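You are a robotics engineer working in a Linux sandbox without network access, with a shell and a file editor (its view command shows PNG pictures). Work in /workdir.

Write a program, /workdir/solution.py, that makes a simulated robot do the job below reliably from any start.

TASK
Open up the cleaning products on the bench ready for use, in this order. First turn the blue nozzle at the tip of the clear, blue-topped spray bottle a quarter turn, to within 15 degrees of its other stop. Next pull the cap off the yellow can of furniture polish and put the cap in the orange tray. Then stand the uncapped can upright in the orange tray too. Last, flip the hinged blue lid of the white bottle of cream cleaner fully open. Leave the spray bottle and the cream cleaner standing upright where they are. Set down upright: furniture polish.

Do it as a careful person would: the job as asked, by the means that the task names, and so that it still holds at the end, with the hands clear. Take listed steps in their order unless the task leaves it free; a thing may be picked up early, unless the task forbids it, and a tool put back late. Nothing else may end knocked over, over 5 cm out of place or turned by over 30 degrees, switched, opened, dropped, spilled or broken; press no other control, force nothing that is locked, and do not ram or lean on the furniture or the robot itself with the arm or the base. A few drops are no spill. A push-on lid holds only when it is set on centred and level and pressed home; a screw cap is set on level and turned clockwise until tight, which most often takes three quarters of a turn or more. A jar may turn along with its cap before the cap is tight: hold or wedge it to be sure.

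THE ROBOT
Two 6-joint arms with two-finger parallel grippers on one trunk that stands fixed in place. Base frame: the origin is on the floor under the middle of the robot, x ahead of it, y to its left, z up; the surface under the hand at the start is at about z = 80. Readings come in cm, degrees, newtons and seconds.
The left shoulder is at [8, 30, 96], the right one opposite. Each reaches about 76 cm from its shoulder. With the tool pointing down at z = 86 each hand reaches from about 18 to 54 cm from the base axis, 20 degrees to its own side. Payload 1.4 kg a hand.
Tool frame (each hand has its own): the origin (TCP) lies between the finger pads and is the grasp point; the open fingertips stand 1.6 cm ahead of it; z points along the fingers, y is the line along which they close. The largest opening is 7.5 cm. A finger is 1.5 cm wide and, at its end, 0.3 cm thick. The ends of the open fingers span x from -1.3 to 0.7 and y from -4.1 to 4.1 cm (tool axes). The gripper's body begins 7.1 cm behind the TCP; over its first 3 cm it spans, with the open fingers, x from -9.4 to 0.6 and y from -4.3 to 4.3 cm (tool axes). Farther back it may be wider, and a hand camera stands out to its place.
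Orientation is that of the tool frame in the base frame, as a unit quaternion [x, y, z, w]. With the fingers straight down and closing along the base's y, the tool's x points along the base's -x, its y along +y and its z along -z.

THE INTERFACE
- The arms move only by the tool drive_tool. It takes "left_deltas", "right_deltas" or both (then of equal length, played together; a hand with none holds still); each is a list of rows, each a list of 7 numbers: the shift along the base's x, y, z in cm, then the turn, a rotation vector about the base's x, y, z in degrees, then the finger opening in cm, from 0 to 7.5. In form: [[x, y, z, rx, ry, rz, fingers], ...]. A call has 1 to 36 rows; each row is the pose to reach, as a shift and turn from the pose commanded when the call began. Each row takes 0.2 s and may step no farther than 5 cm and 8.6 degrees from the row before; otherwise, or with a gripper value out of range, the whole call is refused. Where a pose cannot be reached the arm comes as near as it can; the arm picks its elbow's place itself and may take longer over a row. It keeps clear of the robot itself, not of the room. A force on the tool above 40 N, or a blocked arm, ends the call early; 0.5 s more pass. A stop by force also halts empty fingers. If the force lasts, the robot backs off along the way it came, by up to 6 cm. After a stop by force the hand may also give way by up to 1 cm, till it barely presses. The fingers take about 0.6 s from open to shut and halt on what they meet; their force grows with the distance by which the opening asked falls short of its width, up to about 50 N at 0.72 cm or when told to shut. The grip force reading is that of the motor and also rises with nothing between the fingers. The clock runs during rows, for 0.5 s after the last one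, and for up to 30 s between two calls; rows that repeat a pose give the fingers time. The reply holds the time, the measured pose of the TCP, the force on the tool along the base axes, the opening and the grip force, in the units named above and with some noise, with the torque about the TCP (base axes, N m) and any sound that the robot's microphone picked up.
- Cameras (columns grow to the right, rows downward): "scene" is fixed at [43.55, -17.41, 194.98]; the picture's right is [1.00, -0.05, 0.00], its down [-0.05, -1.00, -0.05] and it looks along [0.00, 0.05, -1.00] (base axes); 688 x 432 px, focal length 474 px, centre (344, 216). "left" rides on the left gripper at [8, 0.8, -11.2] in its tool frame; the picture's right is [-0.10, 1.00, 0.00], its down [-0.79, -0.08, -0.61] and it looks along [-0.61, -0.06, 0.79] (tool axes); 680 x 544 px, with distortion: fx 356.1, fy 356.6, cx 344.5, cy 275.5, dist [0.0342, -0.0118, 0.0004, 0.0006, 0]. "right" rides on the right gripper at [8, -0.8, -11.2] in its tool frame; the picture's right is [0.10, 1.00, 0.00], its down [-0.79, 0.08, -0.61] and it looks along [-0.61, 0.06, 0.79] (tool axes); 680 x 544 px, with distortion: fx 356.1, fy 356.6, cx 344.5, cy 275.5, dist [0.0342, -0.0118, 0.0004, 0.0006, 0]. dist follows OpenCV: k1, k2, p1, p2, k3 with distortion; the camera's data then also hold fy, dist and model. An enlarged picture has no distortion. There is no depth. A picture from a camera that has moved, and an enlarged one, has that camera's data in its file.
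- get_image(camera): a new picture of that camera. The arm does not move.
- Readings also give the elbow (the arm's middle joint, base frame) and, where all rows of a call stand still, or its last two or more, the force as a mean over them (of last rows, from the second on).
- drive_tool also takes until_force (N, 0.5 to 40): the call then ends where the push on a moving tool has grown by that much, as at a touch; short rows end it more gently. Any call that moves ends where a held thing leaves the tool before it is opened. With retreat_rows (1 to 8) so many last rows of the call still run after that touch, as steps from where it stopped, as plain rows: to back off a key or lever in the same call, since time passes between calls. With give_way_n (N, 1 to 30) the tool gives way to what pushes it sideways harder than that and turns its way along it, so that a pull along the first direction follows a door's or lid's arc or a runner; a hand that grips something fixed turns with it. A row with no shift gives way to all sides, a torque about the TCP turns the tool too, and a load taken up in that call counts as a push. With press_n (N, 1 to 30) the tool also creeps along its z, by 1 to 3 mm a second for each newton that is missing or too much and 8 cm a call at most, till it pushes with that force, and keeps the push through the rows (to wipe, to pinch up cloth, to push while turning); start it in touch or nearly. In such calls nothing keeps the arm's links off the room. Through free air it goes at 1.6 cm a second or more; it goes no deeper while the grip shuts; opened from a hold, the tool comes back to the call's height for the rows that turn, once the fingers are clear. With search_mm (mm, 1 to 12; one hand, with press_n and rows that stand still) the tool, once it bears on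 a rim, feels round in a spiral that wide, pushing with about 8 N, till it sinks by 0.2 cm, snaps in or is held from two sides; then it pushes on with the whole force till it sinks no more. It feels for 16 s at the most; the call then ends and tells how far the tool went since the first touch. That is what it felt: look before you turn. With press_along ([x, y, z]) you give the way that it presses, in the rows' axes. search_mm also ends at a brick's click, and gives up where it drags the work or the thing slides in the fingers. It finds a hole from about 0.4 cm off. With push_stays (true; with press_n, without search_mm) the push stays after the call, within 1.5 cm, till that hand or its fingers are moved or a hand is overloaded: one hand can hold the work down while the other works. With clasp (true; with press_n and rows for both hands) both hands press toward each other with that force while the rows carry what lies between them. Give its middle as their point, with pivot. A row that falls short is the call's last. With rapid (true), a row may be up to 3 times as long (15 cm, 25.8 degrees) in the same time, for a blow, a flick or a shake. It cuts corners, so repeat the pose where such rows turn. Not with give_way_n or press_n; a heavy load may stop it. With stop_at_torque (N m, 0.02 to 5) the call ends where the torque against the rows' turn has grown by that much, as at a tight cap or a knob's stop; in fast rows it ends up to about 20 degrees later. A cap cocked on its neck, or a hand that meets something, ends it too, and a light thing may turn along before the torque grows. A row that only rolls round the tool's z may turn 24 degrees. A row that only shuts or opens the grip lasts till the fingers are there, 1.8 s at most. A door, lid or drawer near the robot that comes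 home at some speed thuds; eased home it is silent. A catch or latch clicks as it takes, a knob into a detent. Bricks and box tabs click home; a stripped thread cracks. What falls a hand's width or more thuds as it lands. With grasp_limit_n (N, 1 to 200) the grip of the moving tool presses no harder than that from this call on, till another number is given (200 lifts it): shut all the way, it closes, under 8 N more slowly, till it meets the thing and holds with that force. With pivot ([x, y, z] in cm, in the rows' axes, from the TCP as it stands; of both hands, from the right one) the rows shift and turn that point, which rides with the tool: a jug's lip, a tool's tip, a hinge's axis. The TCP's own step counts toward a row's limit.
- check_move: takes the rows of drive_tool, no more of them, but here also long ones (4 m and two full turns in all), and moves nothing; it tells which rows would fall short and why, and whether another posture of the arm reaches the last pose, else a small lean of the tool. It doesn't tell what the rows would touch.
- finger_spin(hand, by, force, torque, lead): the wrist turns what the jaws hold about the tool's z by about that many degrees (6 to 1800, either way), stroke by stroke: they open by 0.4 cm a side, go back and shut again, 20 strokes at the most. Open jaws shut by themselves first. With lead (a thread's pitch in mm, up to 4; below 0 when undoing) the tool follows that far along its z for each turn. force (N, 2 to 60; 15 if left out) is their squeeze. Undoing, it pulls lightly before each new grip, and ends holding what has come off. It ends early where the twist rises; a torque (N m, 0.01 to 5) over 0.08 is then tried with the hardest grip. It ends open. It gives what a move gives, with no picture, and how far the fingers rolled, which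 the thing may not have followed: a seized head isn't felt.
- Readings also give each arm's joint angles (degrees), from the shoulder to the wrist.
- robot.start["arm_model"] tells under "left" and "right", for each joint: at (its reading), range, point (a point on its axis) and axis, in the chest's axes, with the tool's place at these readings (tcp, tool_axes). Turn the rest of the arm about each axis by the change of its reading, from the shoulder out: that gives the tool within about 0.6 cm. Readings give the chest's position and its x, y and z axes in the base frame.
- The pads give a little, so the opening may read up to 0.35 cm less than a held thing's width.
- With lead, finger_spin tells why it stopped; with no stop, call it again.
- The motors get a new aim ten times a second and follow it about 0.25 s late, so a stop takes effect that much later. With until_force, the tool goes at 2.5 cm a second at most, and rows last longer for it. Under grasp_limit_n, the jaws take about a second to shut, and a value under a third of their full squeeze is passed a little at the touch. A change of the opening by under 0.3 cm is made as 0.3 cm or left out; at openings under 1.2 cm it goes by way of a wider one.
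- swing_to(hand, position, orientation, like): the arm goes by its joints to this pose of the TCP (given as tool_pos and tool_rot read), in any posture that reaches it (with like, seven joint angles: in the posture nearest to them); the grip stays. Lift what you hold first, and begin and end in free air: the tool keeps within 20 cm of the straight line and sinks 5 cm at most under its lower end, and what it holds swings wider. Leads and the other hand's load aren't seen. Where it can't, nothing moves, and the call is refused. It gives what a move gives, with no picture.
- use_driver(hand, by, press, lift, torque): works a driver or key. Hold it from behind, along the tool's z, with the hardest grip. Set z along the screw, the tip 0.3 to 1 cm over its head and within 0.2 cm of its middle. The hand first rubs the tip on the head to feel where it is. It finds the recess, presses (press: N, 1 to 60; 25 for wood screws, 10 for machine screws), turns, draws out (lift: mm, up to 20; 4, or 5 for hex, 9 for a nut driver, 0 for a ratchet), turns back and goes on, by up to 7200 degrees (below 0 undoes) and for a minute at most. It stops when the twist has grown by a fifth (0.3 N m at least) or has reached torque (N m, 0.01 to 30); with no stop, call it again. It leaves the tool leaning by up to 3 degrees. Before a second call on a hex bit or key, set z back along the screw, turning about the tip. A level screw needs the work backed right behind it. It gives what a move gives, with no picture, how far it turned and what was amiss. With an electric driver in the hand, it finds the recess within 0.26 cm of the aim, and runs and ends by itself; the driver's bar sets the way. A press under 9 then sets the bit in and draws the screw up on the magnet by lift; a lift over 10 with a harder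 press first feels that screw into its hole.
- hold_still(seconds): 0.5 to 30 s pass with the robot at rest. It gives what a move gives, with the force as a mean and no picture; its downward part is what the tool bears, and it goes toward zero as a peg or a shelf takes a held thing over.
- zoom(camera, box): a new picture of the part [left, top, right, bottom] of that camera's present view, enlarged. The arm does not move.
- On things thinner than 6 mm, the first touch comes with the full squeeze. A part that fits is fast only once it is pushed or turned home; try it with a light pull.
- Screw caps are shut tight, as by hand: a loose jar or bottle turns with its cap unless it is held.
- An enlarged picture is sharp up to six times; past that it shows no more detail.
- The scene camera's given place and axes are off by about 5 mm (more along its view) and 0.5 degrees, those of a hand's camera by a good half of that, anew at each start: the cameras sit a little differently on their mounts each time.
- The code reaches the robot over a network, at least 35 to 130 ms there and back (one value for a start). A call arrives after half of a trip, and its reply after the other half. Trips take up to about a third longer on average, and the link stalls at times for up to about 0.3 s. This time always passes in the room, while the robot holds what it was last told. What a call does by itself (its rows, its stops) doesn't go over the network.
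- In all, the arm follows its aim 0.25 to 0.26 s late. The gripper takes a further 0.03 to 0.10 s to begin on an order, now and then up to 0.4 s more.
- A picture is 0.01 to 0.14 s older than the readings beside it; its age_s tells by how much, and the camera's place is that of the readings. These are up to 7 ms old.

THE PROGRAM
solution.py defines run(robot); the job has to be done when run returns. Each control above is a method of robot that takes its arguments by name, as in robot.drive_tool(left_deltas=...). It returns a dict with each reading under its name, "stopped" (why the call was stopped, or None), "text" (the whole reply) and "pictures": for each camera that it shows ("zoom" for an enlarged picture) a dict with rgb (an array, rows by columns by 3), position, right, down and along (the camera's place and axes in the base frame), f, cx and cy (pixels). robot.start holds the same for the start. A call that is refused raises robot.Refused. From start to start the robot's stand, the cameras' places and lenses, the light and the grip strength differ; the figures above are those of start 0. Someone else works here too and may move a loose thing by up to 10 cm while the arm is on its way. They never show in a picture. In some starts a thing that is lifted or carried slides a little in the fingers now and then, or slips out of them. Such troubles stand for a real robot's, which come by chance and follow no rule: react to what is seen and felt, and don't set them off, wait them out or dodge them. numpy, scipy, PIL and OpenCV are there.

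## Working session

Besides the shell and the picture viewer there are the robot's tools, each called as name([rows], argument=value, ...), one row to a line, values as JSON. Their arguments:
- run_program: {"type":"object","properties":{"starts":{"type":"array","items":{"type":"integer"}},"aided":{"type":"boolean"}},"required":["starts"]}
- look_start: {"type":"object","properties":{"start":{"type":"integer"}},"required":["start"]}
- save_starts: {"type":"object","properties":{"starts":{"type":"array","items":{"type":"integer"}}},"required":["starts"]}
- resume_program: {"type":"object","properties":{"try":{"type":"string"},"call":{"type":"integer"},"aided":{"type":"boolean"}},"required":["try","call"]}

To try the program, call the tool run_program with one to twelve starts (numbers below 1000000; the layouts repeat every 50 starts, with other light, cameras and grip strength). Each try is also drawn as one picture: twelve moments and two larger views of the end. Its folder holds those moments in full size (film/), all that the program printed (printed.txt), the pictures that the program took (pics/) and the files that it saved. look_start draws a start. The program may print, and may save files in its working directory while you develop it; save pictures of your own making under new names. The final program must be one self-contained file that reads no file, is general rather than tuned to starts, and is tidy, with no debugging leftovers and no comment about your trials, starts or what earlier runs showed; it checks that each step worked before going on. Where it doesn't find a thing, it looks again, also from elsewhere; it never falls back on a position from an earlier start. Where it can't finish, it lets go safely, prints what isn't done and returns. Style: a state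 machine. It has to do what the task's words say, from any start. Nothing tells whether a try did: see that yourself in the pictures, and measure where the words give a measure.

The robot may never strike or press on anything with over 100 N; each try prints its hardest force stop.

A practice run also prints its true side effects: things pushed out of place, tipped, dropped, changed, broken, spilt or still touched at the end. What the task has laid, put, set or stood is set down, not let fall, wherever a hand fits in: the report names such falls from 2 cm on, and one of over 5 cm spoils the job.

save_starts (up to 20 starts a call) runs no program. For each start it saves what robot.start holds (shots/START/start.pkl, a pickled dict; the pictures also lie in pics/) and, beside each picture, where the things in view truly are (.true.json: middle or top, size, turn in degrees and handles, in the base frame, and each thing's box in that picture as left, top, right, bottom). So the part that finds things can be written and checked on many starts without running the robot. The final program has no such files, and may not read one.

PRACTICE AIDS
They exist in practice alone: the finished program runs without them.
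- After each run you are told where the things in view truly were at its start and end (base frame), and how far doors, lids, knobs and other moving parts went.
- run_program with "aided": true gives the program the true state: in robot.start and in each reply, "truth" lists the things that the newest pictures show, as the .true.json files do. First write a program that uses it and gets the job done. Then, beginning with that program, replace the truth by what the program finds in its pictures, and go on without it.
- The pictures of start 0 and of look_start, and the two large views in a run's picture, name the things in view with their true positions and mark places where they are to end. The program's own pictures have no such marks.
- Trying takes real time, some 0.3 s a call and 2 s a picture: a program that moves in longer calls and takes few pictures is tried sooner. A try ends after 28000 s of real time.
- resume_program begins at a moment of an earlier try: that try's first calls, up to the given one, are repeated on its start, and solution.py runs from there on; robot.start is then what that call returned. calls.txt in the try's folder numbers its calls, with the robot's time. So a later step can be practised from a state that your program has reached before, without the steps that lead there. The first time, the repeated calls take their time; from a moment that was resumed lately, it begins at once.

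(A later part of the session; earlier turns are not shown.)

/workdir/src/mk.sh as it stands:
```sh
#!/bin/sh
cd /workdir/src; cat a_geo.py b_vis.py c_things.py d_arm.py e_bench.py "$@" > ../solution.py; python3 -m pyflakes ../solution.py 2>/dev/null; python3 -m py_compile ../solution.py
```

```bash
cd /workdir/src; cat d_arm.py e_bench.py
```

```text
# ---------------------------------------------------------------- the arms

PALM_BULK = np.vstack([beads((x, -3.1, -8.6, 1.5), (x, 3.1, -8.6, 1.5)) for x in (-8, -5.6, -3.2, -0.8)]
                      + [beads((-4.45, 0, -11.5, 3.3), (-4.45, 0, -19, 3.3), (-9, 0, -16.5, 3.6)),
                         beads((0, 0, -11.5, 1.3), (6, 0, -12, 1.3), (8.3, 0, -12, 2.3))])
FINGER_BULK = np.vstack([beads((tip, 0.25, 1.35, 0.25), (waist, 0.4, -1.8, 0.4), (root, 1.1, -6.6, 1.1))
                         for tip, waist, root in ((0.45, 0.3, -0.4), (0, -1.4, -4.4), (-0.4, -3.2, -8.4))])
FINGER_SOLID = np.vstack([block((0.85, -0.7), (-0.15, 0.5), [1.8]), block((0.85, -9.4), (-0.15, 2.3), [-7.1])])
PALM_SOLID = np.vstack([block((0.6, -9.4), (-4.3, 4.3), (-7.1, -10)), block((-1.5, -12), (-3, 3), [-22])])
WIDE_OPEN = 7.5


class Arm:
    """One arm, steered in the base frame as the scene camera sees it."""
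    DRAG = np.array([0.16, 0.45, 0.42, 0.34, 0.24, 0.2])     # how far friction holds each joint back
    NIMBLE = np.array([0.3, 0.1, 0.15, 1, 1, 0.01])          # each joint's part in a small correction
    STIFFNESS = np.array([80.0, 80, 80, 10, 10, 10])         # N m per radian
    PLAY = np.array([0.15, 0.15, 0.15, 0.6, 0.6, 0.6])       # what joint offsets leave unexplained

    def __init__(self, rig, side):
        self.rig, self.side = rig, side
        start = rig.robot.start
        self.model, self.chest = start['arm_model'][side], np.array(start['chest position'])
        self.nominal = self.chain = Chain(self.model, self.chest)
        self.offset = np.zeros(6)      # true minus read joint angles
        self.shift = np.zeros(2)       # where the scene camera has the robot's base
        self.mount = np.zeros(3)       # the camera's error of place, in its own axes
        self.rub = np.zeros(6)         # the way each joint last moved
        self.sightings = {}
        self.opening = WIDE_OPEN
        self.held = None               # the thing it carries
        self.hold = None               # that thing's origin and axes, in the tool frame
        self.command = self.motors()
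        self.lens = View(start['pictures'][side]), self.read_pose()

    def reading(self, name):
        return self.rig.readings[f'{self.side}_{name}']

    def read_pose(self):
        return np.array(self.reading('tool_pos')), Rotation.from_quat(self.reading('tool_rot')).as_matrix()

    def motors(self):
        return self.nominal.solve(*self.read_pose(), np.array(self.reading('joint angles'))[self.chain.used])[0]

    def joints(self):
        return self.motors() + self.offset

    def pose(self):
        return self.chain.pose(self.joints())

    def solve(self, position, axes, guess=None):
        """Joint angles for a pose and their margin to the limits, below zero if out of reach."""
        joints, miss = self.chain.solve(position, axes, np.array([0.0, 20, 90, 0, 90, 0]) if guess is None else guess)
        return joints, self.chain.margin(joints - self.offset) if miss < 0.1 else -1 - miss

    def spheres(self, joints, opening=None):
        """The room that the arm takes: as it is, or else empty and with this opening."""
        position, axes, points, _ = self.chain.links(joints)
        finger = FINGER_BULK + [0, (self.reading('gripper_width') if opening is None else opening) / 2, 0, 0]
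        load = [moved(self.held.bulk, *self.hold)] if self.held and opening is None else []
        hand = np.vstack([PALM_BULK, finger, finger * [1, -1, 1, 1]] + load)
        return np.vstack([moved(hand, position, axes), beads(*np.c_[points[2:5], [4, 3.6, 3.6]])])

    def grips(self):
        """Whether the jaws are shut on something as wide as the can."""
        return self.opening == 0 and 4.6 < self.reading('gripper_width') < 6.4

    def note_hold(self, thing):
        position, axes = self.pose()
        self.hold = axes.T @ (thing.place - position), axes.T @ thing.axes

    def carried(self):
        """The state of what the hand carries."""
        position, axes = self.pose()
        return np.r_[position + axes @ self.hold[0], tilt(UP, axes @ self.hold[1][:, 2]), 0]

    def solids(self):
        """The two fingers and the palm as convex solids."""
        position, axes = self.pose()
        finger = FINGER_SOLID + [0, self.reading('gripper_width') / 2, 0]
        return [solid @ axes.T + position for solid in (finger, finger * [1, -1, 1], PALM_SOLID)]

    def flex(self, force, torque=(0, 0, 0)):
        """How far the command has to lead the joints for the tool to exert a force, and a torque in N m."""
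        slope = self.chain.jacobian(self.joints())
        return np.degrees((np.degrees(slope[:3].T @ force) / 100 + slope[3:].T @ torque) / self.STIFFNESS)

    def burden(self):
        """For each joint, from -1 to 1, which way a heavy load pulls it."""
        return np.clip(self.flex(-self.held.weight * UP) / 0.15, -1, 1) if self.held else np.zeros(6)

    def lead(self, path, allowance=1.0):
        """Commands that take the joints along a path, allowing for their present load and for friction.

        Under a heavy load they end by leaving friction to bear part of it, since a command that stays
        far ahead of the arm counts as a blockage.
        """
        now, burden = self.joints(), self.burden()
        drag = self.DRAG * np.where(np.abs(burden) > 0.5, 1.45, allowance)
        ahead, commands = self.command - now, []
        for joints in path:
            rub = np.clip(self.rub + (joints - now) / 0.15, -1, 1)
            ahead = ahead + drag * (rub - self.rub)
            self.rub, now = rub, joints
            commands.append(joints + ahead)
        if burden.any():
            rub, self.rub = self.rub, np.where(np.abs(burden) > 0.5, burden, self.rub)
            commands += [commands[-1]] * 2 + [commands[-1] + drag * (self.rub - rub)]
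        return commands

    def halted(self):
        """The command that a stop leaves, from which a loaded arm has sagged."""
        weight = self.held.weight if self.held and self.grips() else 0
        self.rub = self.burden() * (weight > 0)
        return self.motors() + self.flex(0.65 * weight * UP)

    def trace(self, poses):
        """Joint angles along these poses, from where the arm is."""
        path = [self.joints()]
        for position, axes in poses:
            joints, margin = self.solve(position, axes, path[-1])
            if margin < 0:
                raise Trouble(f'the {self.side} arm does not reach that far')
            path.append(joints)
        return path[1:]

    def follow(self, poses, **options):
        self.rig.drive({self: self.lead(self.trace(poses))}, **options)

    def line(self, position, axes=None, step=2.0, **options):
        """Go straight to a pose, so many cm a row."""
        start, start_axes = self.pose()
        swing = np.zeros(3) if axes is None else turn_of(axes @ start_axes.T)
        rows = 1 + int(max(np.linalg.norm(position - start) / step, np.linalg.norm(swing) / (2.5 * step)))
        self.follow([(start + (position - start) * t, turn(swing * t) @ start_axes)
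                     for t in np.arange(1, rows + 1) / rows], **options)

    def nudge(self, shift, rows=1):
        """Shift the hand a little, mostly with the wrist, whose friction does least to throw it off."""
        joints = self.joints()
        slope = self.chain.jacobian(joints)[:3] * self.NIMBLE
        change = self.NIMBLE * (slope.T @ np.linalg.solve(slope @ slope.T + 4e-4 * np.eye(3), shift))
        self.rig.drive({self: self.lead(np.linspace(joints, joints + change, rows + 1)[1:], allowance=0.6)})

    def settle(self, position, axes, within=0.15, step=2.0):
        """Go to a pose through free air and work off what friction leaves."""
        self.line(position, axes, step)
        for _ in range(5):
            miss = position - self.pose()[0]
            if np.linalg.norm(miss) < within:
                return
            self.nudge(miss)
        if np.linalg.norm(position - self.pose()[0]) > within + 0.6:
            raise Trouble(f'the {self.side} hand does not get to its place')

    def exert(self, force, rows=1):
        """Stay in place against what the hand touches, and push with just this force."""
        self.rub = np.zeros(6)
        self.rig.drive({self: np.linspace(self.command, self.motors() + self.flex(force), rows + 1)[1:]})

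    def grip(self, opening, rows=3, **options):
        """Move the fingers alone; returns the opening they come to."""
        self.opening = opening
        self.rig.drive({self: [self.command] * rows}, **options)
        return self.reading('gripper_width')

    def zoom(self, box=(0, 0, 680, 544)):
        view = self.rig.picture(self.side, list(box))
        view.screens = self.rig.left.solids() + self.rig.right.solids()
        view.origin = view.origin + self.mount @ view.axes
        return view.carry(self.read_pose(), self.pose())

    def camera(self):
        """The hand camera's present place, as a view."""
        lens, pose = self.lens
        self.lens = lens.carry(pose, self.pose()), self.pose()
        return lens

    def look(self, points, spare):
        """An enlarged picture of these points."""
        return self.zoom(self.camera().box(points, spare))

    def align_camera(self):
        """Correct the camera's place by where it shows the open fingertips."""
        view = self.zoom([215, 130, 475, 338])
        position, axes = self.pose()
        tips = np.array([[0.55, -3.92, 1.55], [0.55, 3.92, 1.55]]) @ axes.T + position
        brightness, seen = view.rgb.max(2), []
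        for column, row in view.pixel(tips).astype(int):
            corner = np.maximum([column - 70, row - 70], 0)
            window = brightness[corner[1]:corner[1] + 170, corner[0]:corner[0] + 140]
            dark = patches(window < (np.median(window[:20]) + np.percentile(window, 8)) / 2, 100)
            if not dark:
                return
            seen.append(corner + dark[0][dark[0][:, 1] <= dark[0][:, 1].min() + 6].mean(0))
        fit = least_squares(lambda shift: (view.pixel(tips - shift @ view.axes) - seen).ravel(), np.zeros(3))
        if np.abs(fit.x).max() < 1.5 and np.abs(fit.fun).max() < 7:
            self.mount = self.mount + fit.x

    def calibrate(self, thing, state, covariance):
        """Fit joint offsets and base shift to all sightings so far; returns this one as they now place it."""
        known = np.r_[self.offset, self.shift]
        slope = np.c_[self.chain.jacobian(self.joints(), state[:3]), np.eye(6, 2)]
        error = slope @ known - (state[:6] - thing.anchor[:6])
        self.sightings.setdefault(thing.anchor, []).append((slope, error, covariance[:6, :6] + np.diag(self.PLAY ** 2)))
        information, pull = np.diag(np.r_[np.full(6, 2.5), 1.3, 1.3] ** -2), np.zeros(8)
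        for anchor, group in self.sightings.items():
            slopes, errors, covariances = zip(*group)
            noise = np.kron(np.ones((len(group),) * 2), np.diag(np.square(anchor[6:]))) + block_diag(*covariances)
            weighted = np.linalg.solve(noise, np.vstack(slopes)).T
            information += weighted @ np.vstack(slopes)
            pull += weighted @ np.hstack(errors)
        fitted = np.linalg.solve(information, pull)
        self.offset, self.shift = fitted[:6], fitted[6:]
        self.chain = Chain(self.model, self.chest + [*self.shift, 0])
        return state + np.r_[slope @ (fitted - known), 0]


class Rig:
    """The robot: its latest readings, its two arms and its cameras."""

    def __init__(self, robot):
        self.robot, self.readings = robot, robot.start
        self.gains = {camera: colour_gains(picture['rgb']) for camera, picture in robot.start['pictures'].items()}
        self.left, self.right = Arm(self, 'left'), Arm(self, 'right')
        self.arms = self.left, self.right

    def picture(self, camera, box=None):
        reply = self.robot.get_image(camera=camera) if box is None else self.robot.zoom(camera=camera, box=box)
        if 'left_tool_pos' in reply:
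            self.readings = reply
        return View(reply['pictures'][camera if box is None else 'zoom'], self.gains[camera])

    def overhead(self, box=None):
        return self.picture('scene', box)

    def drive(self, commands, **options):
        """Play lists of joint commands, one row each, split further where a step would be too long."""
        arms = list(commands)
        rows = [np.array([arm.command for arm in arms])]
        for goal in np.stack([commands[arm] for arm in arms], 1):
            pairs = [(arm.nominal.pose(a), arm.nominal.pose(b)) for arm, a, b in zip(arms, rows[-1], goal)]
            size = max(max(np.linalg.norm(a[0] - b[0]) / 4.2, np.linalg.norm(turn_of(a[1] @ b[1].T)) / 7.2)
                       for a, b in pairs)
            rows += list(np.linspace(rows[-1], goal, 2 + int(size))[1:])
        for first in range(1, len(rows), 36):
            batch, deltas = np.array(rows[first:first + 36]), {}
            for k, arm in enumerate(arms):
                start, start_axes = arm.nominal.pose(arm.command)
                deltas[f'{arm.side}_deltas'] = [
                    np.r_[position - start, turn_of(axes @ start_axes.T), arm.opening].tolist()
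                    for position, axes in map(arm.nominal.pose, batch[:, k])]
            self.readings = self.robot.drive_tool(**deltas, **options)
            stopped = self.readings['stopped']
            for k, arm in enumerate(arms):
                arm.command = arm.halted() if stopped else batch[-1, k]
            if stopped:
                raise Trouble(f'a move was stopped: {stopped}')


# ---------------------------------------------------------------- finding things and ways among them

class Bench:
    """The things on the bench, how to find them and how to move the arms among them."""
    PARKED = {'left': ([28, 48, 108], tool(40, 25)), 'right': ([31, -42, 108], tool(-25, 25))}
    LOOKOUTS = {'left': ([26, 24, 112], tool(-8, 54)), 'right': ([26, -24, 112], tool(8, 54))}
    CONVINCING = 0.6      # the share of an outline that has to fit where a thing is not known to be

    def __init__(self, rig):
        self.rig = rig
        self.spray = Thing('spray bottle', SPRAY, SPRAY_BULK, (1, 30), [standing(26.4, range(0, 360, 10))], yaw=10)
        self.can = Thing('can', CAPPED_CAN, np.vstack([CAN_BULK, CAP_BULK]), (2, 140), [standing(19)], weight=2.7)
        self.cream = Thing('cream cleaner', FLIP_TOP, CREAM_BULK, (3, 50), [standing(21, range(-60, 61, 10))], yaw=10)
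        self.tray = Thing('tray', TRAY, TRAY_BULK, (120, 900), [standing(5.3, range(-75, 91, 15))], yaw=12)
        self.cap = Thing('cap', CAP, CAP_BULK, (6, 60), wobble=5,
                         stances=[standing(2.6), leaning(CAN_RADIUS, 90, range(0, 180, 15)), tumbled(7), tumbled(19.5)])
        self.things = [self.spray, self.can, self.cream, self.tray]
        self.loose = []       # things that may stand or lie anywhere
        self.floor = None     # spots in the tray, in its own frame, with the bare room around each

    def part_can(self):
        """From now on the can and its cap are two things."""
        can, cap = self.can, self.cap
        can.shape, can.bulk = OPEN_CAN, CAN_BULK
        can.stances += [leaning(CAN_RADIUS, 90, range(0, 360, 10))]
        cap.state, cap.lost = can.state.copy(), False
        self.things.append(cap)
        self.loose = [can, cap]

    def crowns(self, cap, can):
        """Whether a cap in the one state sits on a can in the other."""
        return stands(can) and np.linalg.norm((cap - can)[:3] / [2.5, 2.5, 6]) < 1

    def capped(self):
        """Whether the cap is on the can, be it still or again."""
        return not self.loose or self.cap in self.resting() and self.crowns(self.cap.state, self.can.state)

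    def resting(self, but=()):
        """The things that have been seen and are in neither hand."""
        carried = [arm.held for arm in self.rig.arms]
        return [thing for thing in self.things if thing.state is not None and thing not in (*but, *carried)]

    def screens(self, thing):
        """The convex solids that may hide part of the tray or of a loose thing."""
        if thing is not self.tray and thing not in self.loose:
            return []
        others = [other for other in self.things if other not in (thing, self.tray) and not other.lost]
        solids = [np.vstack(sum(other.shape.placed(other.state), [])) for other in others]
        return solids if thing is self.tray else solids + self.tray_walls()

    def tray_walls(self):
        return [wall @ self.tray.axes.T + self.tray.place for wall in TRAY_WALLS]

    def leads(self, thing, whole):
        """Lists of guesses at a thing's state, one for each likely patch of its colour and way of resting."""
        shape, options = thing.shape, []
        for patch, stances in itertools.product(patches(whole.tint(shape.colour)[1], 12), thing.stances):
            guesses = thing.guesses(stances, whole, patch.mean(0))
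            middle = shape.points(guesses[0]).mean(0)
            near = min(np.linalg.norm(middle - arm.chain.points[1]) for arm in self.rig.arms) < 86
            near &= thing.state is None or np.linalg.norm((middle - thing.place)[:2]) < 40
            area = len(patch) / whole.scale(middle) ** 2
            if near and whole.depth(middle) > 10 and thing.patch[0] < area < thing.patch[1]:
                options.append((shape.search(whole, guesses, 5)[0][0], guesses))
        return [guesses for _, guesses in sorted(options, key=lambda option: -option[0])[:4 * len(thing.stances)]]

    def plausible(self, thing, state, view, doubt):
        """Whether the thing can be in this state, given the picture and the other things."""
        others = [other for other in self.things if other is not thing and other.state is not None and not other.lost]
        if thing is self.cap:
            if view.sample('yellow', ring(1.7, 0) @ view.axes + state[:3]).mean() < 0.5:
                return False
            others = [other for other in others if other is not self.can or not self.crowns(state, other.state)]
        return view.shows(thing.shape.points(state)) > 0.55 and all(
            gap(thing.spheres(state), other.spheres()) > -1.5 - doubt / 2 for other in others)

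    def examine(self, thing, guesses, whole, zoom, doubt):
        """How well the thing fits near these guesses in an enlarged picture, and its state there."""
        shape, lean = thing.shape, doubt + (8 if thing is self.cap or not stands(guesses[0]) else 0)
        likely = guesses + [state for _, state, _ in shape.search(whole, guesses, 6)[:6]]
        view = zoom(whole.box(np.vstack([shape.points(state) for state in likely]), 2))
        view.screens += self.screens(thing)
        for state, quality, _ in shape.fit(view, guesses, 6, [6, 6, max(doubt, 1.5), lean, lean, thing.yaw, 0.01]):
            if self.plausible(thing, state, view, doubt):
                return quality, state
        return 0.0, None

    def spot(self, thing, whole, zoom, doubt):
        """The thing's state as a camera shows it, or None; doubt is that about the camera's aim."""
        if thing in self.loose and not thing.lost:
            if whole.hides(thing.shape.points(thing.state), self.screens(thing)).mean() > 0.35:
                return None
        best = 0.0, None
        if thing.state is not None and whole.shows(thing.shape.points(thing.state)) > 0.5:
            best = self.examine(thing, [thing.state], whole, zoom, doubt)
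        for guesses in self.leads(thing, whole) if best[0] < self.CONVINCING + 0.1 * thing.lost else []:
            best = max(best, self.examine(thing, guesses, whole, zoom, doubt), key=lambda fit: fit[0])
            if best[0] > self.CONVINCING + 0.1:
                break
        return best[1] if best[0] > self.CONVINCING else None

    def note(self, thing, state, doubt):
        thing.state, thing.anchor, thing.lost = state, None, False
        if thing not in self.loose or thing is self.can and thing.stands and not self.in_tray(thing):
            thing.put(state, doubt)
        else:
            state[2] += max(0, BENCH - thing.shape.points(state)[:, 2].min())

    def scan(self, things, arm=None):
        """Look for things from above, or with an arm's camera; returns those that do not show."""
        zoom, doubt = (arm.zoom, 2.5) if arm else (self.rig.overhead, 0.3)
        whole, unseen = zoom(), []
        for thing in things:
            state = self.spot(thing, whole, zoom, doubt)
            if state is None:
                unseen.append(thing)
                continue
            self.note(thing, state, doubt)
            if thing is self.tray and self.floor is None:
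                self.map_tray(zoom(whole.box(TRAY.points(state), 1)), state)
        return unseen

    def seek(self, things):
        """Look for things once more from above, then with each hand's camera."""
        things = things and self.scan(things)
        for arm in self.rig.arms:
            if things:
                self.travel(arm, arm.solve(*self.LOOKOUTS[arm.side])[0])
                things = self.scan(things, arm)
                self.park(arm)

    def confirm(self):
        """Make sure from above, as far as the arms let it be seen, that nobody has moved anything."""
        whole, shifted = self.rig.overhead(), []
        for thing in self.resting(but=[self.can] if self.in_tray(self.can) else []):
            leeway = 1 + 2 * (thing.anchor[6] if thing.anchor else 1)
            match, state, _ = thing.shape.search(whole, [thing.state], 5)[0]
            if match < 0.3 or np.linalg.norm((state - thing.state)[:2]) > leeway:
                state = self.spot(thing, whole, self.rig.overhead, 0.3)
            if state is not None and np.linalg.norm((state - thing.state)[:2]) > leeway:
                self.note(thing, state, 0.3)
                shifted.append(thing.name)
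        if shifted:
            raise Trouble(f'the {" and the ".join(shifted)} moved')

    def map_tray(self, view, state):
        """Find the bare part of the tray's floor.

        What lies in the tray shows by its pattern; a hidden place is taken to be like the nearest one in view.
        """
        grid = block(np.arange(-11.5, 11.6, 0.25), np.arange(-9.25, 9.3, 0.25), [-4.9])
        points = grid @ Shape.axes(state).T + state[:3]
        hidden = view.hides(points, self.screens(self.tray) + self.tray_walls())
        hidden = cv2.dilate(hidden.reshape(93, 75).astype(np.uint8), np.ones((7, 7))) > 0
        pixels = view.pixel(points).reshape(93, 75, 2).astype(np.float32) - 0.5
        floor = cv2.remap(view.rgb, pixels, None, cv2.INTER_LINEAR)
        smooth = cv2.GaussianBlur(floor, (0, 0), 2)
        patterned = ~hidden & (cv2.blur(np.abs(floor - smooth)[..., 1], (5, 5)) > 0.028 * smooth[..., 0])
        covered = cv2.morphologyEx(patterned.astype(np.uint8), cv2.MORPH_OPEN, np.ones((17, 17)),
                                   borderType=cv2.BORDER_CONSTANT, borderValue=0)
        covered = covered[tuple(distance_transform_edt(hidden, return_distances=False, return_indices=True))]
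        bare = np.ones_like(covered)
        for patch in patches(covered, 300):
            cv2.fillConvexPoly(bare, cv2.convexHull(patch.astype(np.int32)), 0)
        room = cv2.distanceTransform(np.pad(bare, 1), cv2.DIST_L2, 5)[1:-1, 1:-1] / 4
        self.floor = np.dstack([grid.reshape(93, 75, 3), room])[2::4, 1::4].reshape(-1, 4)

    def tray_spots(self):
        return moved(self.floor, self.tray.place, self.tray.axes)

    def bench_spots(self):
        """Spots of the bench between the things that stand on it, in the same form as those of the tray."""
        corners = np.array([thing.place for thing in (self.spray, self.cream, self.tray) if thing.state is not None])
        middles = np.vstack([np.linspace(a, b, 15) for a, b in itertools.product(corners, corners)])
        spots = np.unique(np.round(np.vstack([middles - [x, 0, 0] for x in (0, 4, 8)]) / 2) * 2, axis=0)
        spots = spots[(np.abs((spots - self.tray.place) @ self.tray.axes)[:, :2] > [13.5, 11.3]).any(1)]
        return np.c_[spots[:, :2], np.full((len(spots), 2), [BENCH, np.inf])]

    def in_tray(self, thing):
        if thing not in self.loose or thing not in self.resting() or thing.lost:
            return False
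        offset = (thing.spheres()[:, :3].mean(0) - self.tray.place) @ self.tray.axes
        return abs(offset[0]) < 11 and abs(offset[1]) < 9

    def sight(self, arm, thing, slack=3.0, twist=4.0, angles=None):
        """Measure a thing with an arm's camera.

        It is expected within about slack cm and twist degrees of its state, or farther off while the
        arm is not yet calibrated; angles are guesses at its moving part's angle, if that is unknown.
        """
        slack += 1.5 * (not arm.sightings)
        expected = thing.state * [1, 1, 1, 0, 0, 1, 1] if thing.anchor else thing.state
        sightline, twist = thing.place - arm.camera().origin, twist * thing.wobble
        stretches = (0, -0.08, 0.08, -0.16, 0.16)[:1 + 2 * int(slack / 2)]
        tries = itertools.product(stretches, (0, -1.5, 1.5) if twist > 2 else [0], angles or [expected[6]])
        guesses = [np.r_[expected[:6] + np.r_[sightline * stretch, unit(sightline) * twist * roll], angle]
                   for stretch, roll, angle in tries]
        view = arm.look(np.vstack([thing.shape.points(guess) for guess in guesses[:len(angles or [0])]]), 1 + slack)
        view.screens += self.screens(thing)
        spread = [slack, slack, slack, twist, twist, *((6, 60) if angles else (max(twist, 2.5), 0.01))]
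        state, quality, covariance = thing.shape.fit(view, guesses, 1.5 + slack, spread, expected)[0]
        thing.lost = quality < thing.shape.enough or np.linalg.norm(state[:3] - thing.place) > 1 + 1.4 * slack
        if thing.lost:
            raise Trouble(f'the {thing.name} is not where it was')
        yaw = state[5] if angles else expected[5]
        if thing is not self.spray:
            state[5], covariance[5, 5] = expected[5], 90 ** 2
        thing.state = arm.calibrate(thing, state, covariance) if thing.anchor else state
        if thing is not self.spray:
            thing.state[5] = yaw

    def resight(self, arm, thing, angles=None):
        """Measure again what this arm has just seen."""
        self.sight(arm, thing, 0.5, 1.2, angles)

    def obstacles(self, arm, but=()):
        """Spheres of the things and of the other arm."""
        return np.vstack([thing.spheres() for thing in self.resting(but)]
                         + [other.spheres(other.joints()) for other in self.rig.arms if other not in (arm, *but)])

    @staticmethod
    def rate(arm, poses, obstacles, opening):
        """How good a run of poses is: the least of its clearance in cm and of its weighted other margins."""
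        worst, joints = np.inf, None
        for pose in poses:
            joints, margin = arm.solve(*pose, joints)
            if margin < 3:
                return -np.inf
            spheres = arm.spheres(joints, opening)
            worst = min(worst, margin / 3, gap(spheres, obstacles), 4 * ((spheres[:, 2] - spheres[:, 3]).min() - BENCH))
        return worst

    @staticmethod
    def clearance(spheres, obstacles):
        return min(gap(spheres, obstacles), (spheres[:, 2] - spheres[:, 3]).min() - BENCH)

    def travel(self, arm, goal, wanted=3.5):
        """Go to these joint angles by the shortest of some ways that keeps clear of everything."""
        if np.abs(goal - arm.joints()).max() < 2:
            return
        self.confirm()
        start, obstacles = arm.joints(), self.obstacles(arm)

        def room(joints):
            return self.clearance(arm.spheres(joints), obstacles)

        def detours(joints):
            position, axes = arm.chain.pose(joints)
            inward = unit((arm.chain.points[1] - position) * [1, 1, 0])
            shifts = [UP * up - unit(axes[:, 2] * [1, 1, 0]) * back + inward * draw for up, back, draw in
                      ((6, 0, 0), (0, 6, 0), (7, 7, 0), (15, 4, 4), (4, 4, 12), (15, 4, 14), (25, 0, 15))]
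            solved = [arm.solve(position + shift, axes, joints) for shift in shifts]
            return [joints] + [via for via, margin in solved if margin > 2]

        def length(route):
            return sum(np.abs(b - a).max() for a, b in zip(route, route[1:]))

        ends = room(start), room(goal)
        routes = [(start, a, b, goal) for a, b in itertools.product(detours(start), detours(goal))]
        for distance in (wanted, 1.0):
            for route in sorted(routes, key=length):
                path = np.vstack([np.linspace(a, b, 1 + int(np.ceil(np.abs(b - a).max() / 3)))[1:]
                                  for a, b in zip(route, route[1:])])
                steps = np.arange(len(path))
                need = np.minimum(distance, np.minimum(ends[0] + 0.15 * steps, ends[1] + 0.15 * steps[::-1]) - 0.3)
                if all(room(joints) >= least for joints, least in zip(path, need)):
                    self.rig.drive({arm: arm.lead(path)})
                    self.confirm()
                    return
        raise Trouble(f'no clear way for the {arm.side} arm')

    def park(self, arm):
        self.travel(arm, arm.solve(*self.PARKED[arm.side])[0])
```

```bash
cd /workdir/src; ./mk.sh f_job.py g_main.py z_dev.py z_noz1.py; cat ../dev/brief.py; cat ../dev/last.sh; ls /workdir; ls /workdir/tries | tail -15
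```

```text
import sys,re,glob,subprocess
n=int(sys.argv[1]) if len(sys.argv)>1 else 1
for d in subprocess.check_output(['/workdir/dev/last.sh',str(n)],text=True).split():
    L=open(d+'/out.txt').read().split('\n'); out=[]
    for l in L:
        if l.startswith('STATE'):
            if 'SURVEY' not in l and 'PREPARE' not in l: out.append('|'+l[6:])
        elif l.startswith('  read') or l.startswith('  look'): out.append(l.split()[1])
        elif l.startswith('align') and 'True' not in l: out.append('ALIGNFAIL')
        elif l.startswith(('Could','Not','The','Trace','  File','  STOPPED','  SAID','DEV')) or 'Error' in l:
            if 'pop' not in l: out.append('<'+l.strip()[:130]+'>')
    q={}
    for l in L:
        m=re.match(r'  fit\d+ (\w+) (left|right) q (\S+) .* d ',l)
        if m: q[m[1]]=min(q.get(m[1],1),float(m[3]))
    print(d.split('/')[-1],' '.join(out),'minq',' '.join(f'{k[:6]}:{v}' for k,v in q.items()))
    lead=[float(l.split()[2]) for l in L if l.startswith('  LEAD')]
    if lead: print('    leads',len(lead),max(lead))
#!/bin/sh
ls -d /workdir/runs/*_start* | sort -V | tail -${1:-1}
__pycache__
dev
mont.py
pics
runs
shots
solution.py
src
start0
tab.pyls: cannot access '/workdir/tries': No such file or directory
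```

run_program(starts=[200201], aided=true)

```text
start 200201: the program ran to its end; ended at 34 s after 63 calls; force stops 0; side effects: none; picture: runs/067_start200201/film.png
truly, at the start (base frame, cm): blue nozzle middle [65.0, -9.6, 106.4], turned to 0.0 degrees (shut 0.0, open 90.0); furniture polish can middle [52.0, 1.0, 89.7], turned -90.0 degrees; tray top [58.0, 20.0, 80.4], turned 0.0 degrees; cream cleaner flip lid middle [62.0, -39.0, 101.0], turned to -0.0 degrees (shut 0.0, open 150.0); plastic tray middle [58.0, 20.0, 82.6], turned 0.0 degrees; cream cleaner middle [62.0, -39.0, 90.3], turned -90.0 degrees; checked cloth middle [63.4, 21.0, 80.7], its own corners [[69.6, 27.7, 80.9], [69.2, 28.0, 81.0], [69.4, 26.2, 81.3], [68.9, 26.1, 81.3]], 26% lying open; blue-topped spray bottle middle [65.0, -15.0, 90.7], turned -90.0 degrees; lid middle [52.0, 1.0, 99.0], turned -90.0 degrees; spray head middle [65.0, -14.8, 94.1], turned -90.0 degrees; blue trigger middle [65.0, -9.5, 102.8], turned to -0.0 degrees (shut 0.0, open 30.0); top drawer middle [69.0, 37.0, 68.6], slid to 0.0 (shut 0.0, open 47.5); second drawer middle [69.0, 37.0, 56.4], slid to 0.0 (shut 0.0, open 47.5)
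truly, at the end (base frame, cm): blue nozzle middle [65.0, -9.6, 106.4], turned to 0.0 degrees (shut 0.0, open 90.0); furniture polish can middle [52.0, 1.0, 89.7], turned -90.0 degrees; tray top [58.0, 20.0, 80.4], turned 0.0 degrees; cream cleaner flip lid middle [62.0, -39.0, 101.0], turned to -0.0 degrees (shut 0.0, open 150.0); cream cleaner middle [62.0, -39.0, 90.3], turned -90.0 degrees; spray head middle [65.0, -14.8, 94.1], turned -90.0 degrees
truly, parts that move: blue nozzle turns from 0 (shut) to 90 (open) degrees: 0 at the start, 0 to 0 on the way, 0 at the end; cream cleaner flip lid turns from 0 (shut) to 150 (open) degrees: -0 at the start, -0 to -0 on the way, -0 at the end; blue trigger turns from 0 (shut) to 30 (open) degrees: -0 at the start, -0 to -0 on the way, -0 at the end; top drawer slides from 0 (shut) to 475 (open) mm: 0 at the start, 0 to 0 on the way, 0 at the end; second drawer slides from 0 (shut) to 475 (open) mm: 0 at the start, 0 to 0 on the way, 0 at the end
```

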